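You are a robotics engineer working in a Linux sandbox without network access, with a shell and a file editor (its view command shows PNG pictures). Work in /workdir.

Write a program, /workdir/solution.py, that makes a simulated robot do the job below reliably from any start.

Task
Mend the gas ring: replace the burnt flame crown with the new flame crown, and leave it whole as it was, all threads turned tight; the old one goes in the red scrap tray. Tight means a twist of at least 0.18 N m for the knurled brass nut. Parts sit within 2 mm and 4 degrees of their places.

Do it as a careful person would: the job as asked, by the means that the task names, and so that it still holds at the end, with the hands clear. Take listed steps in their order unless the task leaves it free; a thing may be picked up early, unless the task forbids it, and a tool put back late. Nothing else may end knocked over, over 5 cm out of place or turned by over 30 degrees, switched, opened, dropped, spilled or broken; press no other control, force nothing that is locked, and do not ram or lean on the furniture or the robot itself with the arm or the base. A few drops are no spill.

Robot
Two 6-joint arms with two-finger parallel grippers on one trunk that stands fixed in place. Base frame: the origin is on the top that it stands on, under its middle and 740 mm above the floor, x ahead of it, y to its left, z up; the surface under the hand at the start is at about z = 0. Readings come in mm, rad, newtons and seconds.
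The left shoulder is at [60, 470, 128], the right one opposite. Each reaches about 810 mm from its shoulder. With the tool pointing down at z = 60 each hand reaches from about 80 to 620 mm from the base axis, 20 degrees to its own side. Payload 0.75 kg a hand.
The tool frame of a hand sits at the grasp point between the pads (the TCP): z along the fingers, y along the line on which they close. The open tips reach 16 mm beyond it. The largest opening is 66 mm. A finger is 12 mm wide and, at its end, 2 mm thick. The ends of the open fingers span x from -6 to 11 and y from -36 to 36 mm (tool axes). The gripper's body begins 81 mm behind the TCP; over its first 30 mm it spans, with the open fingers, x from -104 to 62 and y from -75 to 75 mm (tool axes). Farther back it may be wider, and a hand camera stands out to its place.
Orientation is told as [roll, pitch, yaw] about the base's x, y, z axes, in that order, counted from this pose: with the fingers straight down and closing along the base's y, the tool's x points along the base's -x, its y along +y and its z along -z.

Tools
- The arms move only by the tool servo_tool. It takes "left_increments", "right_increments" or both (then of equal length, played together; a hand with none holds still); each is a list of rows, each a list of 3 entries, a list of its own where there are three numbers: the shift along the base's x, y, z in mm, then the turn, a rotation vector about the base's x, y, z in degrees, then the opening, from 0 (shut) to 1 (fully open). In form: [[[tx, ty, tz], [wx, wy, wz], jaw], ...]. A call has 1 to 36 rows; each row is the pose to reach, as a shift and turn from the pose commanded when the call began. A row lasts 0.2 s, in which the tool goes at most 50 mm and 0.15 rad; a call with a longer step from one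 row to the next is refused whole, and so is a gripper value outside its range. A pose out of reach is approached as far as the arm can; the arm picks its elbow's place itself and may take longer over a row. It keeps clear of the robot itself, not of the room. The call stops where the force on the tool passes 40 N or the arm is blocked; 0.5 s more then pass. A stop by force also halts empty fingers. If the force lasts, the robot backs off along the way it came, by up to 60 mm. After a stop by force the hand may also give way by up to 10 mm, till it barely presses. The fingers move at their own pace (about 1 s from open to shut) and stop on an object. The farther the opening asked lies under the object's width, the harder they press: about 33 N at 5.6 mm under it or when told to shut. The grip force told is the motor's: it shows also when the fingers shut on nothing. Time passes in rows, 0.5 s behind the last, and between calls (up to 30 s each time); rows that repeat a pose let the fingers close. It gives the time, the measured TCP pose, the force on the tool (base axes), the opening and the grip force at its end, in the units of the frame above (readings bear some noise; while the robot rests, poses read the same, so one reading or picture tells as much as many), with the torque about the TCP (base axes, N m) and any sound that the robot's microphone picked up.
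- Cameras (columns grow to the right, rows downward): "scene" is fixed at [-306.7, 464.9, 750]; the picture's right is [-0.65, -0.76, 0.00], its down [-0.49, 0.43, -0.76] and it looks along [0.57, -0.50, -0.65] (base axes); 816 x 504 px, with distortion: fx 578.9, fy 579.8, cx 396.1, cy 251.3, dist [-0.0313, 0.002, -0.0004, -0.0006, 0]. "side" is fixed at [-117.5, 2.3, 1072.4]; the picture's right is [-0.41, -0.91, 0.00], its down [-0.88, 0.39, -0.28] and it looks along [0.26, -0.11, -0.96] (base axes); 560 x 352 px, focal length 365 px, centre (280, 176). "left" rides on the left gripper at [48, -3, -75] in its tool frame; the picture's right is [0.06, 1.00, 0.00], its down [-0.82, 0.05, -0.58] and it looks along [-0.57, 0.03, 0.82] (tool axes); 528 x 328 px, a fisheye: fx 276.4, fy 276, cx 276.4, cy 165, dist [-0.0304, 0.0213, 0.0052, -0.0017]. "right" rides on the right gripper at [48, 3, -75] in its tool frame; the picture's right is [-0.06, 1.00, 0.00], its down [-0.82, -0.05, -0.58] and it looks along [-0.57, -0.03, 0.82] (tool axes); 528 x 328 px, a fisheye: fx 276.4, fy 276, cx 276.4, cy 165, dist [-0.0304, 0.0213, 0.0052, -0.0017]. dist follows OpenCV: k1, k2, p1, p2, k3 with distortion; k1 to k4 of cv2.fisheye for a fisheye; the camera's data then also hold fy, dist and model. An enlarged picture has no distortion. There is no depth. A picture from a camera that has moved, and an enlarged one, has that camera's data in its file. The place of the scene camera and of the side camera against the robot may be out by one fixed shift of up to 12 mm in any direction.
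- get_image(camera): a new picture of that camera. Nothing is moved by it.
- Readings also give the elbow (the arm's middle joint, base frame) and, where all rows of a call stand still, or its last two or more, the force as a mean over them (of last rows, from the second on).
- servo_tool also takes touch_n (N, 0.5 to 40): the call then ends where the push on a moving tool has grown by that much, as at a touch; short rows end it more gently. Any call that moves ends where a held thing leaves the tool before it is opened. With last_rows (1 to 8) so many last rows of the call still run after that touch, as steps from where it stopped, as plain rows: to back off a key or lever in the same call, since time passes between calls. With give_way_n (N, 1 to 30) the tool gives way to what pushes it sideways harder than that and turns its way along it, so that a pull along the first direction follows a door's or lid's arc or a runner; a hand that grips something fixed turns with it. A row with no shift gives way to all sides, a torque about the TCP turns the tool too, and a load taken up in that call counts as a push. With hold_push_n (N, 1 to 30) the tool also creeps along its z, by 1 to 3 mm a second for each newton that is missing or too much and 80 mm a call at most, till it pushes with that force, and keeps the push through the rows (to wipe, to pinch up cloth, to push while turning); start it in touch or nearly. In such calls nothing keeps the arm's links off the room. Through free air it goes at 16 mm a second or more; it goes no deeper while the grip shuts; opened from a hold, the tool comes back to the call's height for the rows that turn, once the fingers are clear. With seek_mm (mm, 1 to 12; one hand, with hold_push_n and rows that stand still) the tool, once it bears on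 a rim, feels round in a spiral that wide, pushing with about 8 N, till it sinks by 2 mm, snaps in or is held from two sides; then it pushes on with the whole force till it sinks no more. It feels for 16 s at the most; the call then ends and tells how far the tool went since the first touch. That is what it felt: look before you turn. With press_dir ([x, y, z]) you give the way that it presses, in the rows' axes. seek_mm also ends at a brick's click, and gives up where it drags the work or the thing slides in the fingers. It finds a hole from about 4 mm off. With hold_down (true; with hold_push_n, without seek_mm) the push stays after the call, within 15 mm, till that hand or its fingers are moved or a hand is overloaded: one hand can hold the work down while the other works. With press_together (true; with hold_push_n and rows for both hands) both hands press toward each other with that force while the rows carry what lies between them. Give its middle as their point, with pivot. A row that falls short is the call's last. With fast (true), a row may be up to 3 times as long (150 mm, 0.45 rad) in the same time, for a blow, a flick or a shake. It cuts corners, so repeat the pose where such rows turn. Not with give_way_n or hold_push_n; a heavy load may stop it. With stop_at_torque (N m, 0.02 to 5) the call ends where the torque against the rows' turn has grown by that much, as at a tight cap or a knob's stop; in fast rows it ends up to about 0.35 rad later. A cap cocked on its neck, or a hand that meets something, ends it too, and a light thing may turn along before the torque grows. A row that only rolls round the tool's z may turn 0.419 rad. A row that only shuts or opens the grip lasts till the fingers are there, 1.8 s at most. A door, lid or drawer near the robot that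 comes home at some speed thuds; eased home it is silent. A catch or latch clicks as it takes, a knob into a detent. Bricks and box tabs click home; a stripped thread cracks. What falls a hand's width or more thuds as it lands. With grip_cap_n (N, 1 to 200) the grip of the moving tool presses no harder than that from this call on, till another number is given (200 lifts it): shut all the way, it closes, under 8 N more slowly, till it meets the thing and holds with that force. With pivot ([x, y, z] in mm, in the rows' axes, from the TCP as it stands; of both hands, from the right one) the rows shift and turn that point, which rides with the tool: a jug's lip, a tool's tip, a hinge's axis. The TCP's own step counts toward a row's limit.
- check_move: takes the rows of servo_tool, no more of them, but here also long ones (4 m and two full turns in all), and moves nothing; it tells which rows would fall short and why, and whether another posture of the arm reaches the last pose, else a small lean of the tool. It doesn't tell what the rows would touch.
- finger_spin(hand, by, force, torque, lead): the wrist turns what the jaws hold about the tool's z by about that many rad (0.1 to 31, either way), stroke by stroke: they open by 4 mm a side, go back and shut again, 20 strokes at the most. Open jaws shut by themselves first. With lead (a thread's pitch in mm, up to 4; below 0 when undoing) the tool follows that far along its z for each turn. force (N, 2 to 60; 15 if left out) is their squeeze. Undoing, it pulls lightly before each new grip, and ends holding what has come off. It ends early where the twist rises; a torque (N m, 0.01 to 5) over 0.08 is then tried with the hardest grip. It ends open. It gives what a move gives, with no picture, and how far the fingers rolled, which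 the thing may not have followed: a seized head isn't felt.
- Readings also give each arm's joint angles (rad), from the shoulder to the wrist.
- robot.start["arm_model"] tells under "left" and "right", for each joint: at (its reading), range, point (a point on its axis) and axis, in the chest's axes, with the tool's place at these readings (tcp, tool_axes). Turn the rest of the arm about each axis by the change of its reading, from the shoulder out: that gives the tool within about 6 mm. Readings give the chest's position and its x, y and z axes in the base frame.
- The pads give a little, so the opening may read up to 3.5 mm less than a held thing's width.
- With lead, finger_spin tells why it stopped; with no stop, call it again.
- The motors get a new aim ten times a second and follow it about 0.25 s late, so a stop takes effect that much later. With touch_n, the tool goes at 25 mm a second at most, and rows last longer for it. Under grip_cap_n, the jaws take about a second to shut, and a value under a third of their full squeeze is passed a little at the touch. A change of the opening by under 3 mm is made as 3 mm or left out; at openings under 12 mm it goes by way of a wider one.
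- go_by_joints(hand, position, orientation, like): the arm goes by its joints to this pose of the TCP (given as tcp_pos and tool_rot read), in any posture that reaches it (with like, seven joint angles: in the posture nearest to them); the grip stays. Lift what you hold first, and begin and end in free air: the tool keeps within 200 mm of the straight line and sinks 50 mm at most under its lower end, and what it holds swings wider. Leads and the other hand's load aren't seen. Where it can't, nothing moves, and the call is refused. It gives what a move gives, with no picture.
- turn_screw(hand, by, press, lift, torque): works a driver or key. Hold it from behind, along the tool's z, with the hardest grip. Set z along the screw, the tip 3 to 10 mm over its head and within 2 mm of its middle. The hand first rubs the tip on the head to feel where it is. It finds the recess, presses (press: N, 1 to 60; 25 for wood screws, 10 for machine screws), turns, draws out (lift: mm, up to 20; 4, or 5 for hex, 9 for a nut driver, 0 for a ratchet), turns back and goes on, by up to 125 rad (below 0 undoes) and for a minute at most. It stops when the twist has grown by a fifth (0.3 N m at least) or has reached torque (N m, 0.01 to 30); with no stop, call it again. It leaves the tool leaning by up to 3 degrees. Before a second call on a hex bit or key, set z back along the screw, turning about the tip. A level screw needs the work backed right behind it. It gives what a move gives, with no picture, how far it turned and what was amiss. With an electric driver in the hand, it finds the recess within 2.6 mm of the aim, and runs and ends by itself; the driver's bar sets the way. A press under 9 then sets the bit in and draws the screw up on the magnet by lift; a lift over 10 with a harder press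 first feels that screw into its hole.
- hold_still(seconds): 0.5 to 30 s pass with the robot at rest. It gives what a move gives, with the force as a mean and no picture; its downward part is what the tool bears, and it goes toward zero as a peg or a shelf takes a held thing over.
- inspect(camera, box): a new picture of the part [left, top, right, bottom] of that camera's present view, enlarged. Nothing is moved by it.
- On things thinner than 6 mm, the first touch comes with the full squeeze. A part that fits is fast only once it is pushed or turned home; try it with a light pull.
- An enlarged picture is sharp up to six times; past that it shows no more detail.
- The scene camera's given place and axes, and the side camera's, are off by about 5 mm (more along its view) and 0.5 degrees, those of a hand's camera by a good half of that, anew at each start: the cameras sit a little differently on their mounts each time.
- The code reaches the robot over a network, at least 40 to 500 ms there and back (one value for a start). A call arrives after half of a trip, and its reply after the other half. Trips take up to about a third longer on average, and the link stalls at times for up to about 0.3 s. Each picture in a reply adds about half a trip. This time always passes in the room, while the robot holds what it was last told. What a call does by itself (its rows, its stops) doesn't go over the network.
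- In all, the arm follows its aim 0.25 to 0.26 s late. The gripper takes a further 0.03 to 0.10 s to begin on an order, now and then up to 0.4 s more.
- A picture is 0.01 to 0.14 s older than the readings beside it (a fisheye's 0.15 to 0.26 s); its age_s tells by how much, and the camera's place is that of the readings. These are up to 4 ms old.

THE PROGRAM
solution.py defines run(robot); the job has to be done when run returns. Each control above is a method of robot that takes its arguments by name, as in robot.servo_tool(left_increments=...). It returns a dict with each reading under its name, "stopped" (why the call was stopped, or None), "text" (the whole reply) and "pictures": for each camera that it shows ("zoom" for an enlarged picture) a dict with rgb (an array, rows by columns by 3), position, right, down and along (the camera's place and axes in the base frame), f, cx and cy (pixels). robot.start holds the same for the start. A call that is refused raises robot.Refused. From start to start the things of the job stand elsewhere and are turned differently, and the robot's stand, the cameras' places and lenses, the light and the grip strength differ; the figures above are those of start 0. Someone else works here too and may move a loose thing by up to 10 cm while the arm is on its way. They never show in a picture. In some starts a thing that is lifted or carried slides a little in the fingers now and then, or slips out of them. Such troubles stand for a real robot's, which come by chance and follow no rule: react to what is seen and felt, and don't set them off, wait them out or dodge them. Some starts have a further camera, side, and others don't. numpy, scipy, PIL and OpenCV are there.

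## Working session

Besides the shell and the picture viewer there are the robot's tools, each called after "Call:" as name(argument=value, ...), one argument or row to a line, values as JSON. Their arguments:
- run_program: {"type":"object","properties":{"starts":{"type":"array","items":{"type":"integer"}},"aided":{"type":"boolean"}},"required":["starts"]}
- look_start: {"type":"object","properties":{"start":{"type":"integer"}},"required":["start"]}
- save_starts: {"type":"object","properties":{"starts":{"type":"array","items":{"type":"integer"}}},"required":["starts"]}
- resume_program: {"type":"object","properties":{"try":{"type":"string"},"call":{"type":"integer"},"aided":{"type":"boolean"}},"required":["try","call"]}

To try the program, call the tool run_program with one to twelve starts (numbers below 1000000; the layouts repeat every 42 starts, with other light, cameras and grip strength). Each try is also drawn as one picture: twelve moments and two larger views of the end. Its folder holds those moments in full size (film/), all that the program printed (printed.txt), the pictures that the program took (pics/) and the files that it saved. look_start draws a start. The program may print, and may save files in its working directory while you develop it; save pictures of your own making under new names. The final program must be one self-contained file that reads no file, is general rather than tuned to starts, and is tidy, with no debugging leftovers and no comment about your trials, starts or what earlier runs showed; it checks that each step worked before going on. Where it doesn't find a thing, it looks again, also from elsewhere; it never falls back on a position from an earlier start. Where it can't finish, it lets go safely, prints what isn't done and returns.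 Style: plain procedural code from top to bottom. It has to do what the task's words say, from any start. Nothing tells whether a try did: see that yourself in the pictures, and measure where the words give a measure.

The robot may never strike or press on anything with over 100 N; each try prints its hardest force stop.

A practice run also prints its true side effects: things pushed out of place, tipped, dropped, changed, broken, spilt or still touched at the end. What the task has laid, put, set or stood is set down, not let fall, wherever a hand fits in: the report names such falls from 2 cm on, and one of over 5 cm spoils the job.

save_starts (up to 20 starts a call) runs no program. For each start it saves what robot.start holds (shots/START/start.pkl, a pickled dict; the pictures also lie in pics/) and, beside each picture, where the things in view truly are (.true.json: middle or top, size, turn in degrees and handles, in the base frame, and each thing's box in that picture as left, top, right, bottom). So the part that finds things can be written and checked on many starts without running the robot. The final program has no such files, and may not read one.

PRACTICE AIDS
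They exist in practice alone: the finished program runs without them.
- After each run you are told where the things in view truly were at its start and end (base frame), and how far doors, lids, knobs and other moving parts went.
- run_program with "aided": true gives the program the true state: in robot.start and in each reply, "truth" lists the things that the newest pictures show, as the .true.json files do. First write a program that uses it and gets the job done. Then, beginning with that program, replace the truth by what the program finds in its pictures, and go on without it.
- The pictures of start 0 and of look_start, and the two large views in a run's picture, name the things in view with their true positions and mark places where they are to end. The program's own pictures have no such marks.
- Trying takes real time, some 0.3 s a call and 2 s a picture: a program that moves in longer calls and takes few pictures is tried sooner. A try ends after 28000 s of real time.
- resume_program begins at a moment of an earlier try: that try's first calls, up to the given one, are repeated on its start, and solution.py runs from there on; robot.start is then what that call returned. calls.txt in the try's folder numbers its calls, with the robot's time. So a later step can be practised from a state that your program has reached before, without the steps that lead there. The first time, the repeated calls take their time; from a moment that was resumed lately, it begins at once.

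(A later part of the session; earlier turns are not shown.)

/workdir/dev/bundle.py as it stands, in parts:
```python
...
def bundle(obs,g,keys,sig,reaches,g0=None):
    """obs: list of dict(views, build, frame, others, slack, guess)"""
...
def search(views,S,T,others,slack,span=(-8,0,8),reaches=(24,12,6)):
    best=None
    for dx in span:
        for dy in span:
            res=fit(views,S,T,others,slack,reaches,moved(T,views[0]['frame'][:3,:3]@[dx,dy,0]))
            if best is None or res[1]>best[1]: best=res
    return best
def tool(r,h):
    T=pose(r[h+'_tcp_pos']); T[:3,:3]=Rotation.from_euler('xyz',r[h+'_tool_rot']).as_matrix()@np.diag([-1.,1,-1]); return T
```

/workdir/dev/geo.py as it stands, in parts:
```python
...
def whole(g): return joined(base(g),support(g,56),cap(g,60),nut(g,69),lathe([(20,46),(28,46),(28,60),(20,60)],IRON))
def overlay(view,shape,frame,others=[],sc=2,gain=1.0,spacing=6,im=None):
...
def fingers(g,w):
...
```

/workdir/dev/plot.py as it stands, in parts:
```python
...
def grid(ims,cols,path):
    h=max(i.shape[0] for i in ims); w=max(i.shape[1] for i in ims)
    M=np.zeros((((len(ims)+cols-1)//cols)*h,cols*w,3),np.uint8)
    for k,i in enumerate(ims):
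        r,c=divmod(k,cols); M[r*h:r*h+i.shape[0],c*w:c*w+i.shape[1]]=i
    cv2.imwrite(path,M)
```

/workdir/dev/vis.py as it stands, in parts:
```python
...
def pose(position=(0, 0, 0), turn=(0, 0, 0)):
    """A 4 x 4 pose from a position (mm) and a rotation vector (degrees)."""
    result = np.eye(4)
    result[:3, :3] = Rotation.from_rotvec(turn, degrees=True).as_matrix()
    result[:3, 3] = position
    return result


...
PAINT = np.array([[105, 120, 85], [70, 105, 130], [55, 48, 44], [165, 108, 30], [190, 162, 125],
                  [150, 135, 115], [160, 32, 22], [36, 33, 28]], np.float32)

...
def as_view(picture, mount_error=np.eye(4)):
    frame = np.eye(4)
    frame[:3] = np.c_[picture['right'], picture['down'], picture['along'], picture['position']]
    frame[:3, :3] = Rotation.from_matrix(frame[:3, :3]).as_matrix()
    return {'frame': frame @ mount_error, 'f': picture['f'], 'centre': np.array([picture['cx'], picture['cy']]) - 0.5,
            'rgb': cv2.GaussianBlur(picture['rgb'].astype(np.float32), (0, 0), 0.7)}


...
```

View /workdir/dev/m1.png

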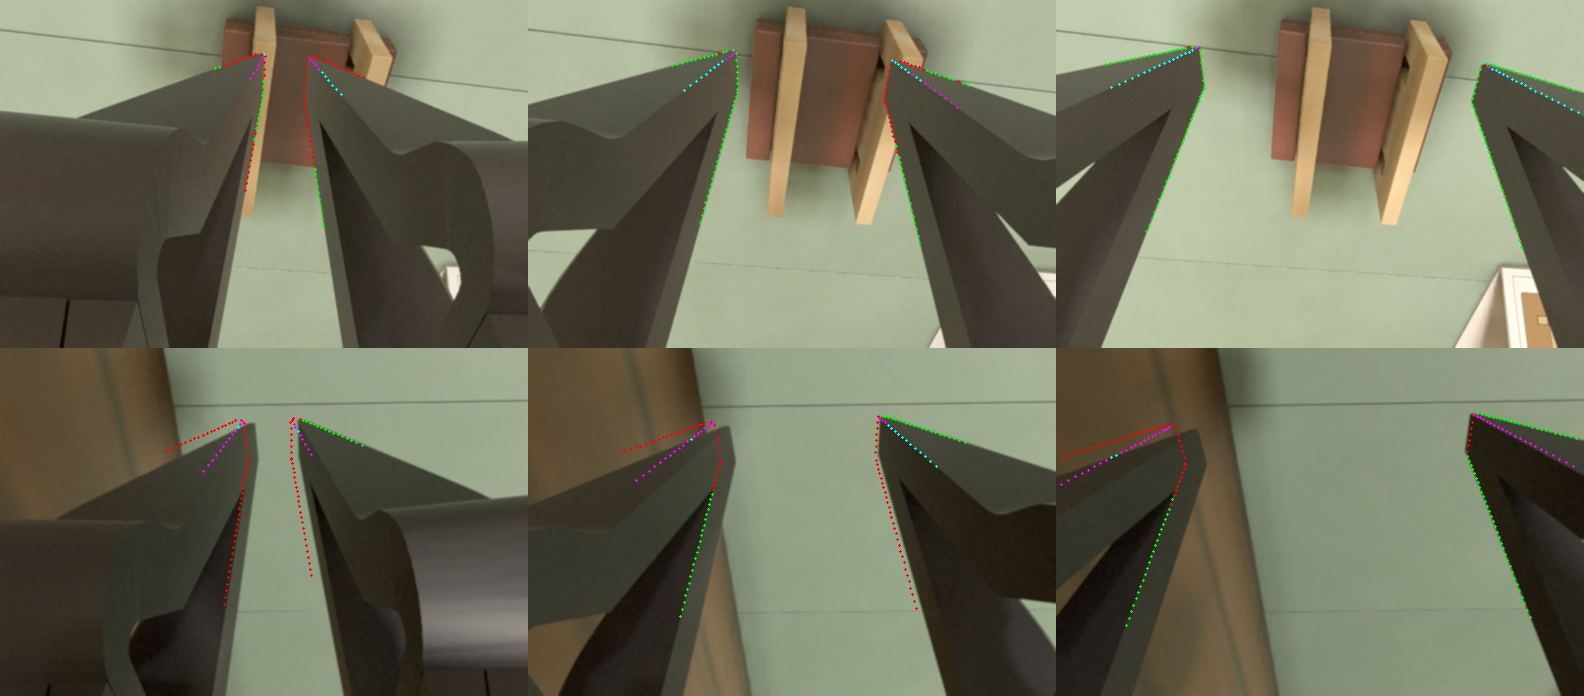

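```bash
cd /workdir; cat > dev/t.py <<'E'
from bundle import *
for s in (0,5,14,17):
    st=pickle.load(open(f'shots/{s}/start.pkl','rb'))
    for h in ('left','right'):
        C=inv(tool(st,h))@as_view(st['pictures'][h])['frame']; p=st['pictures'][h]; print(s,h,C[:3,3],Rotation.from_matrix(C[:3,:3]).as_rotvec(degrees=True),p['f'],p['cx'],p['cy'],p['dist'],p['rgb'].shape)
st,log=pickle.load(open(f'runs/009_start17/log.pkl','rb'))
for tag,h,r,p in log[:16]: print(tag,h,(inv(tool(r,h))@as_view(p)['frame'])[:3,3],r[h+'_width'])
E
python3 dev/t.py
cat > dev/fit3.py <<'E'
from bundle import *
g=dict(G); g.update(st=34,sb=20,sw=8,zb=41,rl=68,pz=91,pb=83,pz2=94,pw=5,qw=5,pipez=28,piper=9,l2=111,l1=84,lw=15)
gf=json.load(open('dev/gf.json'))
obs=[]; S=whole(g)
for run,idxs in (('008_start5',(0,2)),('008_start8',(0,2)),('008_start18',(0,2)),('007_start6',(10,))):
  for idx in idxs:
    tag,r,p=pickle.load(open(f'runs/{run}/log.pkl','rb'))[idx]
    t=[t for t in json.load(open(f"shots/{run.split('start')[1]}/pics/000_scene.true.json"))['things'] if t['name']=='pan support'][0]
    T=pose(t['centre'][:2]+[0],(0,0,t['yaw'])); v=as_view(p); sl=[10,10,10,3,3,3] if p['f']<1000 else [8,8,8,.5,.5,1]
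    res=search([v],S,T,[],sl,(-14,-7,0,7,14)); print(run,idx,res[1:])
    if res[1]>.35: obs.append(dict(views=[v],build=whole,frame=res[0],guess=T,slack=sl,others=[],id=(run,idx)))
for s in (5,7,11,12,14,17,20,24):
    st,log=pickle.load(open(f'runs/009_start{s}/log.pkl','rb'))
    t=[t for t in st['truth'] if t['name']=='pan support'][0]; T=pose(t['centre'][:2]+[0],(0,0,t['yaw']))
    for k,(tag,h,r,p) in enumerate(log):
        if tag=='ring':
            v=as_view(p); O=[(fingers(gf,62),tool(r,h))]
            res=search([v],S,T,O,[10,10,10,3,3,3],(-12,-6,0,6,12))
            print(s,k,h,gap(T,res[0]),res[1:],flush=True)
            obs.append(dict(views=[v],build=whole,frame=res[0],guess=T,slack=[10,10,10,3,3,3],others=O,id=(s,k,h),r=r))
        if tag=='ringc': obs[-1]['views'].append(as_view(p))
pickle.dump((g,obs),open('dev/obs3.pkl','wb'))
E
time python3 dev/fit3.py > dev/fit3.txt; head -40 dev/fit3.txt
```

```text
0 left [ 46.52  -2.33 -73.71] [-28.02 -26.57  83.72] 276.4 276.4 165.0 [-0.03  0.02  0.01 -0.  ] (328, 528, 3)
0 right [ 46.91   2.85 -74.25] [-26.82 -28.61  90.23] 276.4 276.4 165.0 [-0.03  0.02  0.01 -0.  ] (328, 528, 3)
5 left [ 46.92  -2.39 -73.99] [-28.2  -26.45  83.53] 276.4 276.4 165.0 [-0.03  0.02  0.01 -0.  ] (328, 528, 3)
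5 right [ 46.92   2.71 -74.1 ] [-26.92 -28.58  90.17] 276.4 276.4 165.0 [-0.03  0.02  0.01 -0.  ] (328, 528, 3)
14 left [ 47.02  -2.34 -74.1 ] [-28.24 -26.42  83.62] 276.4 276.4 165.0 [-0.03  0.02  0.01 -0.  ] (328, 528, 3)
14 right [ 46.9    2.93 -74.01] [-26.97 -28.47  90.21] 276.4 276.4 165.0 [-0.03  0.02  0.01 -0.  ] (328, 528, 3)
17 left [ 45.49  -3.32 -72.14] [-27.92 -26.5   83.66] 276.4 276.4 165.0 [-0.03  0.02  0.01 -0.  ] (328, 528, 3)
17 right [ 47.43   2.19 -74.18] [-26.67 -28.53  90.14] 276.4 276.4 165.0 [-0.03  0.02  0.01 -0.  ] (328, 528, 3)
fing left [ 45.42  -3.31 -71.68] 9.7
fing left [ 45.72  -3.49 -71.99] 36.7
fing left [ 45.67  -3.36 -71.91] 65.7
fing right [ 47.59   2.35 -74.59] 9.5
fing right [ 47.61   2.52 -74.58] 36.5
fing right [ 47.63   2.41 -74.49] 65.5
tray right [ 47.33   2.88 -73.98] 65.5
tray right [ 48.12   2.47 -74.41] 65.5
nc left [ 45.46  -3.24 -71.73] 65.7
nc left [ 45.13  -2.89 -72.01] 65.7
nc left [ 45.67  -3.51 -71.97] 65.7
ring left [ 44.91  -2.26 -71.72] 65.7
ringc left [ 44.81  -2.29 -71.72] 65.7
ring left [ 44.83  -2.54 -72.  ] 65.7
ringc left [ 44.96  -2.6  -72.1 ] 65.7
ring left [ 45.71  -2.19 -71.96] 65.7
008_start5 0 (0.5503355704697986, 894)
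008_start5 2 (0.5591274397244547, 871)
008_start8 0 (0.4896421845574388, 1062)
008_start8 2 (0.683991683991684, 481)
008_start18 0 (0.48059701492537316, 1005)
008_start18 2 (0.5974409448818898, 1016)
007_start6 10 (0.444, 500)
5 11 left [ 0.94  0.76  1.82 -0.55 -0.42 -1.27] (0.5883694412770809, 877)
5 13 left [-0.59  3.32  1.26 -0.1  -0.1  -1.31] (0.5764587525150905, 994)
5 15 left [ 1.74  3.12  1.13 -0.28  0.08 -1.2 ] (0.584247258225324, 1003)
5 16 left [ 2.71  1.71  1.24  0.07  0.27 -1.26] (0.5528455284552846, 1107)
5 17 left [-1.1   1.42  1.26  0.22 -0.33 -1.29] (0.5674709562109026, 1119)
5 19 left [-0.58 -0.13  1.27  0.27  0.03 -1.25] (0.5432835820895522, 1005)
5 20 left [-0.35  3.19  1.19 -0.05 -0.1  -1.31] (0.562198649951784, 1037)
5 22 right [ 8.74  0.83 -0.21 -0.35 -3.17  5.95] (0.647450110864745, 902)
5 24 right [ 5.9   0.76 -0.36 -0.25 -3.08  6.26] (0.5243296921549155, 1007)
5 26 right [ 2.64  2.76 -0.21 -0.36 -3.03  6.33] (0.56, 1075)
5 27 right [ 2.05  6.2  -0.44 -0.64 -2.8   6.21] (0.5757855822550831, 1082)
5 28 right [ 9.78  2.99 -0.76 -0.08 -2.93  6.32] (0.5, 1000)
5 30 right [ 8.05  7.71 -0.5  -0.05 -2.57  6.64] (0.5232342007434945, 1076)
5 31 right [ 6.09  0.75 -0.43 -0.36 -3.03  6.23] (0.5198451113262342, 1033)
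7 11 left [ 1.06  6.7  -5.69  1.49  0.17 -1.82] (0.5679558011049723, 905)
7 13 left [ 1.27  6.24 -6.14  1.8   0.15 -1.99] (0.6118488253319714, 979)
7 15 left [-1.36  8.67 -5.81  1.92  0.41 -2.02] (0.5734639358860196, 1123)
7 16 left [-0.06 12.31 -6.03  2.   -0.13 -2.11] (0.5764102564102564, 975)
7 17 left [ 5.12  6.73 -5.88  1.82 -0.12 -2.12] (0.5863095238095238, 1008)
7 19 left [ 6.25 10.54 -6.2   1.79 -0.27 -2.03] (0.5501968503937008, 1016)
7 20 left [ 1.09  6.01 -6.21  1.77  0.26 -2.01] (0.566147859922179, 1028)
11 11 left [-3.76  6.14 -0.67  0.28  1.73 -5.14] (0.6662995594713657, 908)
11 13 left [-2.31  5.5  -1.69  0.41  1.93 -4.94] (0.5734597156398105, 1055)
11 15 left [-0.75  4.35 -1.16  0.49  1.7  -4.84] (0.5702393340270552, 961)
11 16 left [-0.76  1.88 -1.48  0.53  1.25 -4.86] (0.5846153846153846, 1105)
11 17 left [-3.89  4.65 -1.54  0.26  1.55 -4.87] (0.5534069981583793, 1086)
11 19 left [-4.95  3.15 -1.26  0.26  1.4  -4.8 ] (0.5281899109792285, 1011)
11 20 left [-2.04  5.82 -1.71  0.39  1.82 -4.91] (0.570884871550904, 1051)
11 22 right [-6.87  4.45  1.59  1.32  0.68 -0.9 ] (0.6154684095860566, 918)
11 24 right [-6.12  3.    1.08  1.08  0.92 -0.98] (0.5461689587426326, 1018)
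11 26 right [-6.98  3.46  1.11  1.22  0.87 -1.2 ] (0.5652549697493517, 1157)
11 27 right [-7.81  3.67  1.1   0.77  1.03 -1.22] (0.5707456978967496, 1046)
11 28 right [-5.5   4.02  1.2   1.29  1.04 -1.15] (0.5237623762376238, 1010)
real	4m55.310s
user	9m44.171s
sys	0m1.244s
```

```bash
cd /workdir; cat > dev/fit4.py <<'E'
from bundle import *
g,obs=pickle.load(open('dev/obs3.pkl','rb'))
sub=obs[:7]+obs[7::3]
keys=[k for k in g if k not in 'hr hz hc ko ki kz ti to tw cz ch zl so co bz'.split()]
g['cd']=1.5; keys.append('cd')
g=bundle(sub,g,keys,{'*':3},(14,10,8,6,5,4,4))
for N in (24,28,32,36,40,48):
    S=whole({**g,'N':N}); print(N,np.mean([fit(o['views'],S,o['guess'],o['others'],o['slack'],(4,),o['frame'])[1] for o in sub[7:17]]))
pickle.dump((g,obs),open('dev/obs4.pkl','wb'))
S=whole(g)
o=sub[0]; a=overlay(o['views'][0],S,o['frame'],sc=2,gain=1.4)[30:1000,330:1386]
o=[o for o in sub if len(o['views'])>1][3]; b=overlay(o['views'][0],S,o['frame'],o['others'],sc=2,gain=1.4)[:1000]
grid([a,b],2,'dev/m1.png')
E
export OPENBLAS_NUM_THREADS=1; time python3 dev/fit4.py
```

```text
14 q 0.907
10 q 0.909
8 q 0.887
6 q 0.853
5 q 0.844
4 q 0.844
4 q 0.844
{'ro': 83.27, 'ri': 75.29, 'rl': 66.16, 'zt': 62.14, 'zb': 41.9, 'rc': 1.38, 'ic': 3.07, 'sw': 9.89, 'st': 40.21, 'sb': 27.25, 'lw': 17.41, 'l1': 83.87, 'l2': 111.79, 'l3': 94.76, 'l4': 72.43, 'lz': 49.67, 'br': 31.88, 'bc': 0.15, 'b2': 29.72, 'b2z': 20.32, 'si': 66.16, 'sz': 63.95, 'sc': 0.47, 'pi': 21.13, 'pw': 5.73, 'pz': 93.74, 'pb': 84.41, 'pr': 60.4, 'pz2': 93.87, 'pb2': 78.23, 'qw': 5.68, 'qo': 73.61, 'qi': 64.24, 'cc': 1.84, 'no': 11.99, 'nt': 12.48, 'nh': 2.01, 'pipez': 26.57, 'piper': 9.45, 'cd': 1.82}
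24 0.843893576885667
28 0.8605717422002513
32 0.866608992502587
36 0.8714843939237295
40 0.8711674010187138
48 0.8700216476712495
real	0m42.249s
user	0m36.858s
sys	0m5.330s
```

View /workdir/dev/m1.png

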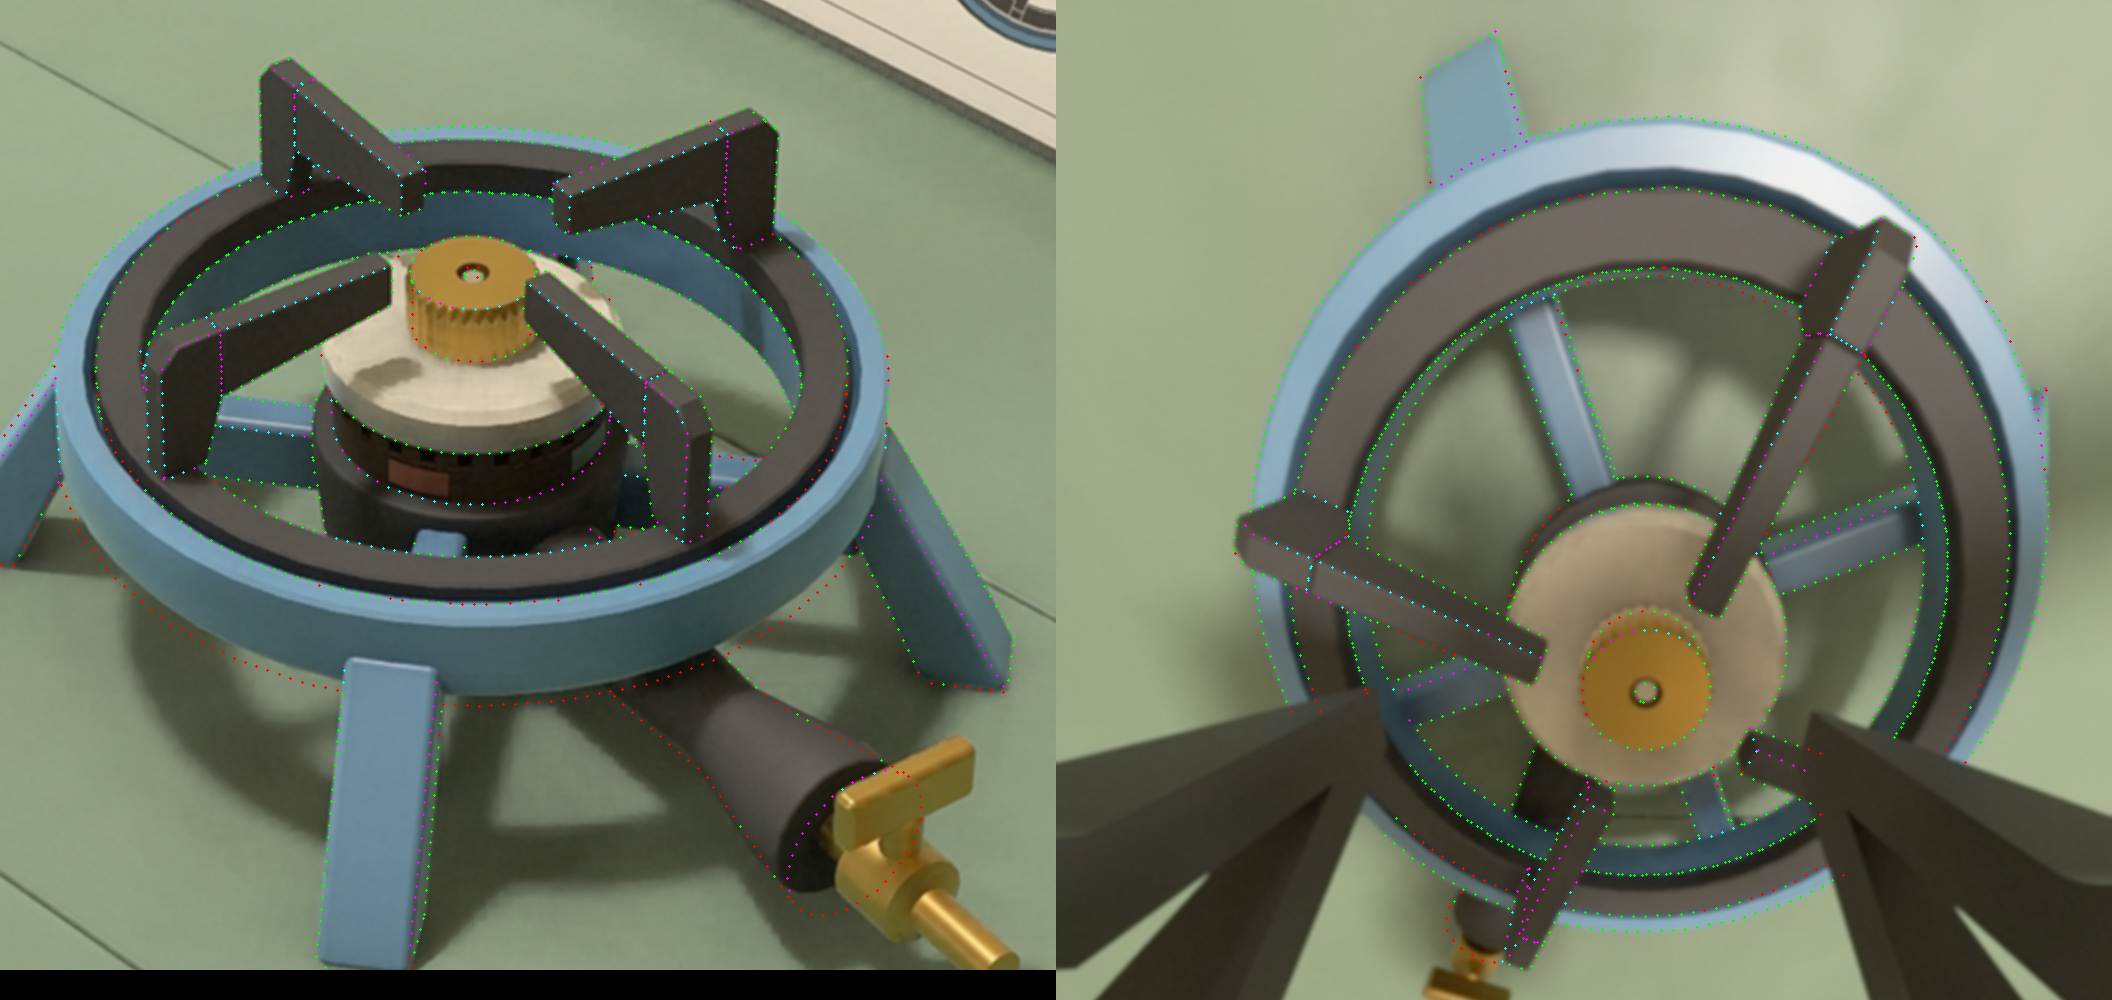

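```bash
cd /workdir; cat > dev/fit5.py <<'E'
from bundle import *
g,robs=pickle.load(open('dev/obs4.pkl','rb')); g['N']=36; S=whole(g)
gf=json.load(open('dev/gf.json')); obs=[]
for s in (5,7,11,12,14,17,20,24):
    st,log=pickle.load(open(f'runs/009_start{s}/log.pkl','rb'))
    for hand in ('left','right'):
        V=[]; part=[l for l in log if l[1]==hand and l[0] in('fing','nc')]
        for tag,h,r,p in part:
            v=as_view(p); C=inv(tool(r,h))@v['frame']; v['frame']=C; v['build']=(lambda g,w=r[h+'_width']:fingers(g,w)); V.append(v)
        for v in V: v['frame']=V[0]['frame']
        best=max((fit([V[2]],V[2]['build'](gf),np.eye(4),[],[4,4,4,.3,.3,.3],(24,12,6,4),pose((dx,dy,0))) for dx in(-8,-4,0,4,8) for dy in (-3,0,3)),key=lambda x:x[1])
        obs.append(dict(views=V,frame=best[0],guess=np.eye(4),slack=[3,3,3,.4,.4,.4],others=[],id=(s,hand),C=V[0]['frame']))
gf=bundle(obs,gf,list(gf),{'*':3,'y0':0.3},(8,6,4,4,4)); json.dump(gf,open('dev/gf.json','w'))
for o in obs:
    s,h=o['id']; C=inv(o['frame'])@o['C']; A=[];b=[];b2=[];W=[]
    for ro in robs[7:]:
        if ro['id'][0]==s and ro['id'][2]==h and ro['r'][h+'_tcp_pos'][2]<150:
            F=fit(ro['views'],S,ro['guess'],ro['others'],ro['slack'],(8,4,4),ro['frame'])[0]
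            T=tool(ro['r'],h); F=T@C@inv(ro['views'][0]['frame'])@F
            e=gap(ro['guess']@pose((0,0,115)),F@pose((0,0,115))); e2=gap(ro['guess']@pose((0,0,330)),F@pose((0,0,330)))
            A.append(np.c_[np.eye(2),T[:2,:2]]); b.append(e[:2]); b2.append(e2[:2]); W.append(e)
    print(o['id'],gap(np.eye(4),o['frame']),round(o['q'],2),end=' ')
    if A:
        A=np.vstack(A); x=np.linalg.lstsq(A,np.concatenate(b))[0]; x2=np.linalg.lstsq(A,np.concatenate(b2))[0]
        print('axis@tip',x[2:],'rms',np.std(A@x-np.concatenate(b)).round(2),'axis@wrist',x2[2:],'err',np.mean(W,0))
    else: print()
E
export OPENBLAS_NUM_THREADS=1; time python3 dev/fit5.py
```

```text
8 q 0.602
6 q 0.554
4 q 0.545
4 q 0.547
4 q 0.547
{'x0': -0.48, 'x1': 9.28, 'zt': 14.15, 't': 1.62, 'y0': -0.02, 'X0': -13.18, 'X1': 17.44, 'T': 18.59, 'Y0': 3.19, 'zt1': 14.37}
(5, 'left') [ 3.72  2.45 -4.93 -0.7   0.1  -0.71] 0.45 axis@tip [-2.77 -2.33] rms 0.06 axis@wrist [-0.93 -0.08] err [-0.54 -0.41 -6.22 -0.22  0.24 -1.86]
(5, 'right') [ 5.58 -3.21 -3.75  0.53 -0.07  1.49] 0.4 axis@tip [-3.05  1.9 ] rms 0.24 axis@wrist [-1.98  0.84] err [-0.79  6.12 -7.05 -0.2  -2.6   7.76]
(7, 'left') [ 0.35 -0.81 -0.14 -0.48  0.34 -0.93] 0.48 axis@tip [-3.18 -2.43] rms 0.17 axis@wrist [-1.8   0.09] err [ 3.41  5.14 -8.83  1.77  0.13 -3.01]
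(7, 'right') [ 5.43 -0.61 -6.12 -0.    0.08  1.87] 0.3 
(11, 'left') [0.72 0.23 6.32 0.3  0.22 0.22] 0.82 axis@tip [0.85 0.34] rms 0.24 axis@wrist [1.73 0.06] err [ 0.7   3.61  2.23  0.3   1.47 -4.66]
(11, 'right') [-0.19 -0.94  2.9   0.18 -0.16 -0.48] 0.66 axis@tip [ 1.07 -0.17] rms 0.19 axis@wrist [ 1.34 -0.34] err [-4.24  1.86  1.21  1.12  1.05 -1.68]
(12, 'left') [-2.04  0.49  5.75  0.09  0.05  0.1 ] 0.88 axis@tip [0.97 0.08] rms 0.08 axis@wrist [ 1.51 -0.3 ] err [ 3.03  4.75  0.69  1.63 -0.   -1.4 ]
(12, 'right') [-0.68 -1.83 -1.26  0.3  -0.23  1.69] 0.43 
(14, 'left') [-0.72  3.12 -3.09 -0.76  0.33 -0.67] 0.47 axis@tip [-2.99 -2.17] rms 0.23 axis@wrist [-1.21  0.3 ] err [-3.41 -7.55 -7.21 -1.81 -0.5   1.32]
(14, 'right') [-1.21 -1.72 -0.27  0.19 -0.28  1.53] 0.43 axis@tip [-3.21  1.91] rms 0.16 axis@wrist [-2.91  0.56] err [ 1.98 -0.49 -7.61 -1.36 -0.71 -1.38]
(17, 'left') [-9.13  0.59 11.22 -0.16  0.06  0.07] 0.86 axis@tip [0.94 0.4 ] rms 0.3 axis@wrist [0.88 0.01] err [-3.38 -0.14 -0.94 -1.71  3.5  -0.77]
(17, 'right') [ 2.14 -1.02 -6.23  0.25 -0.2   1.75] 0.37 axis@tip [-2.79  1.55] rms 0.17 axis@wrist [-3.32  1.37] err [-0.64 -2.88 -4.24  0.2   2.76  3.33]
(20, 'left') [ 3.1   3.38  3.7  -0.13  0.01  0.35] 0.9 axis@tip [ 0.97 -0.24] rms 0.16 axis@wrist [ 1.32 -0.62] err [ 8.23  2.16 -3.15  4.6  -6.53 -4.69]
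(20, 'right') [ 2.78 -0.76 -1.18  0.31 -0.17  1.52] 0.42 
(24, 'left') [-3.31  3.68 -3.88 -0.4   0.16 -0.9 ] 0.47 axis@tip [-3.06 -2.5 ] rms 0.21 axis@wrist [-1.12  0.04] err [-5.79 -9.37 -8.97 -2.01 -0.83  0.8 ]
(24, 'right') [ 3.12 -1.54 -8.18  0.6  -0.42  1.65] 0.41 axis@tip [-2.77  1.8 ] rms 0.19 axis@wrist [-2.47  0.53] err [-6.62  7.12 -3.53  2.41  0.63  5.68]
real	0m19.856s
user	0m19.194s
sys	0m0.559s
```

```bash
cd /workdir; cat > dev/t.py <<'E'
from bundle import *
gf={'x0': -2.31, 'x1': 7.75, 'zt': 17.49, 't': 1.54, 'y0': -0.07, 'X0': -17.7, 'X1': 16.12, 'T': 21.0, 'Y0': 4.28, 'zt1': 17.62}
ims=[]
for s,i in ((5,2),(7,2),(14,2)):
    st,log=pickle.load(open(f'runs/009_start{s}/log.pkl','rb'))
    tag,h,r,p=log[i]; v=as_view(p); v['frame']=inv(tool(r,h))@v['frame']; S=fingers(gf,r[h+'_width'])
    R=[fit([v],S,np.eye(4),[],[4,4,4,.3,.3,.3],(24,12,6,4),pose((dx,dy,0))) for dx in(-8,-4,0,4,8) for dy in (-3,0,3)]
    print([round(x[1],2) for x in R],r[h+'_width'])
    best=max(R,key=lambda x:x[1]); ims.append(overlay(v,S,best[0],sc=2,gain=1.5)[400:850])
grid(ims,1,'dev/m1.png')
E
python3 dev/t.py
```

```text
[0.26, 0.25, 0.22, 0.54, 0.6, 0.6, 0.6, 0.6, 0.6, 0.6, 0.6, 0.63, 0.25, 0.36, 0.36] 66.0
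[0.37, 0.4, 0.16, 0.6, 0.6, 0.44, 0.6, 0.6, 0.61, 0.6, 0.62, 0.62, 0.28, 0.35, 0.22] 65.9
[0.56, 0.56, 0.55, 0.56, 0.56, 0.56, 0.56, 0.56, 0.63, 0.17, 0.38, 0.46, 0.29, 0.3, 0.36] 66.0
```

View /workdir/dev/m1.png

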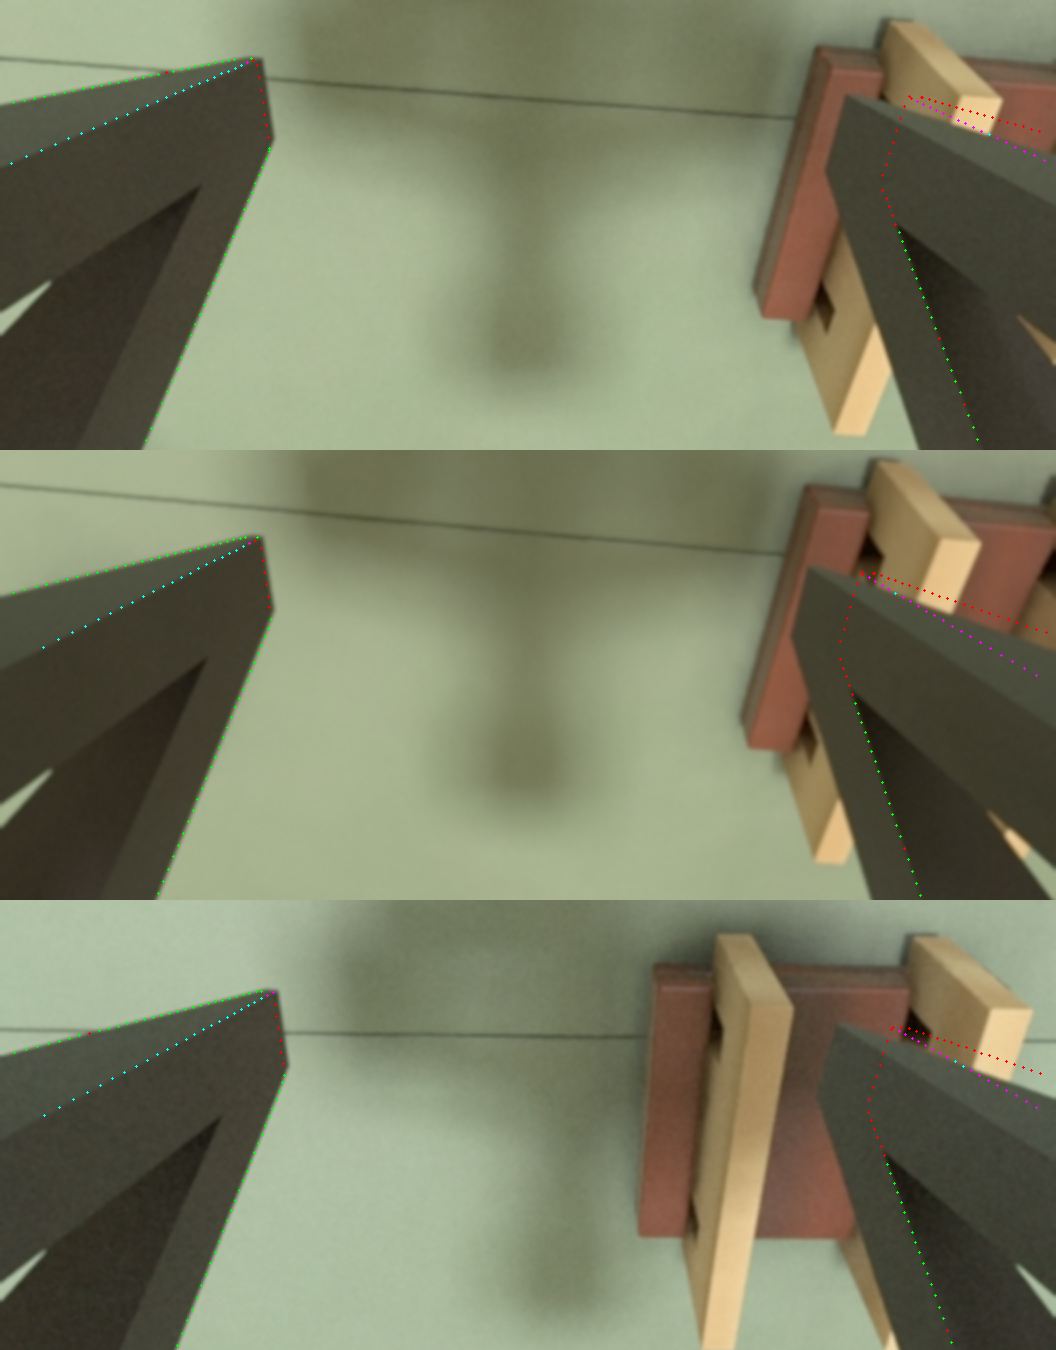

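```bash
cd /workdir; sed -i 's/\[36, 33, 28\]\]/[27, 32, 20]]/' dev/vis.py
echo '{"x0": -2.31, "x1": 7.75, "zt": 16, "t": 1.54, "y0": -0.07, "X0": -17.7, "X1": 16.12, "T": 21.0, "Y0": 4.28, "zt1": 16}' > dev/gf.json
sed -i "s/v=as_view(p); C=inv/v=as_view(p); v['rgb']=np.repeat(v['rgb'].max(2,keepdims=True),3,2); C=inv/; s/gf=bundle(obs,gf,list(gf)/gf=bundle(obs,gf,[k for k in gf if k!='zt']/" dev/fit5.py; export OPENBLAS_NUM_THREADS=1; time python3 dev/fit5.py
```

```text
8 q 0.978
6 q 0.973
4 q 0.973
4 q 0.973
4 q 0.973
{'x0': -2.62, 'x1': 7.46, 't': 1.46, 'y0': -0.08, 'X0': -17.43, 'X1': 15.49, 'T': 20.07, 'Y0': 4.09, 'zt1': 15.95}
(5, 'left') [ 2.12  0.34  1.2   0.04 -0.13  0.32] 0.98 axis@tip [-1.04  0.1 ] rms 0.1 axis@wrist [-0.08 -0.44] err [ 0.01  0.29 -0.13 -0.05  0.03 -0.84]
(5, 'right') [ 3.67 -1.34  2.53  0.08 -0.18 -0.12] 0.98 axis@tip [-1.09 -0.14] rms 0.17 axis@wrist [-0.42  0.42] err [-0.24  5.32 -0.82 -0.35 -2.73  6.15]
(7, 'left') [-1.4  -2.99  5.89  0.32  0.15 -0.01] 0.99 axis@tip [-1.28  0.05] rms 0.16 axis@wrist [-0.6  -0.41] err [ 3.83  6.02 -2.8   1.94 -0.08 -2.08]
(7, 'right') [ 3.56  1.13 -0.44  0.21  0.06  0.21] 0.98 
(11, 'left') [2.79 0.27 4.18 0.38 0.17 0.23] 0.95 axis@tip [-1.24  0.33] rms 0.24 axis@wrist [-0.53 -0.22] err [ 0.89  2.97  0.12  0.32  1.45 -4.65]
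(11, 'right') [ 1.8  -0.97  1.03  0.14 -0.01 -0.43] 0.92 axis@tip [-0.98 -0.15] rms 0.2 axis@wrist [-0.15 -0.19] err [-4.04  2.48 -0.65  1.17  1.03 -1.64]
(12, 'left') [0.03 0.52 3.62 0.15 0.06 0.11] 0.99 axis@tip [-1.15  0.08] rms 0.08 axis@wrist [-0.56 -0.53] err [ 3.31  4.13 -1.41  1.63 -0.02 -1.38]
(12, 'right') [-2.69 -0.14  3.92  0.16  0.05  0.04] 0.99 
(14, 'left') [-2.62  1.07  3.16  0.04  0.01  0.33] 0.95 axis@tip [-0.92  0.18] rms 0.2 axis@wrist [-0.32 -0.36] err [-2.83 -6.77 -1.03 -1.6  -0.73  2.32]
(14, 'right') [-3.29  0.02  5.26 -0.11 -0.16 -0.09] 0.99 axis@tip [-1.16  0.01] rms 0.16 axis@wrist [-0.39 -0.27] err [ 2.28 -1.4  -2.09 -1.37 -0.8  -3.  ]
(17, 'left') [-7.08  0.62  9.14 -0.09  0.19  0.11] 0.98 axis@tip [-1.18  0.39] rms 0.3 axis@wrist [-0.78 -0.23] err [-3.18 -0.79 -2.99 -1.74  3.47 -0.73]
(17, 'right') [ 0.32  0.75 -1.25  0.06  0.14  0.08] 0.99 axis@tip [-1.04 -0.32] rms 0.12 axis@wrist [-0.3   0.13] err [-0.34 -3.58  0.71  0.32  2.64  1.66]
(20, 'left') [ 5.17  3.38  1.64 -0.12  0.06  0.28] 0.95 axis@tip [-1.15 -0.22] rms 0.15 axis@wrist [-0.59 -0.65] err [ 8.5   1.52 -5.19  4.58 -6.54 -4.76]
(20, 'right') [ 0.93  1.11  4.38 -0.05 -0.02 -0.04] 0.99 
(24, 'left') [-5.42  1.6   2.42  0.37 -0.2  -0.14] 0.97 axis@tip [-0.76 -0.12] rms 0.16 axis@wrist [-0.13 -0.43] err [-5.12 -8.61 -2.76 -1.82 -1.06  1.57]
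(24, 'right') [ 1.17  0.29 -2.93  0.19 -0.28 -0.13] 0.99 axis@tip [-0.87 -0.2 ] rms 0.14 axis@wrist [-0.03  0.  ] err [-5.99  6.56  1.67  2.41  0.43  3.91]
real	0m21.737s
user	0m21.198s
sys	0m0.498s
```

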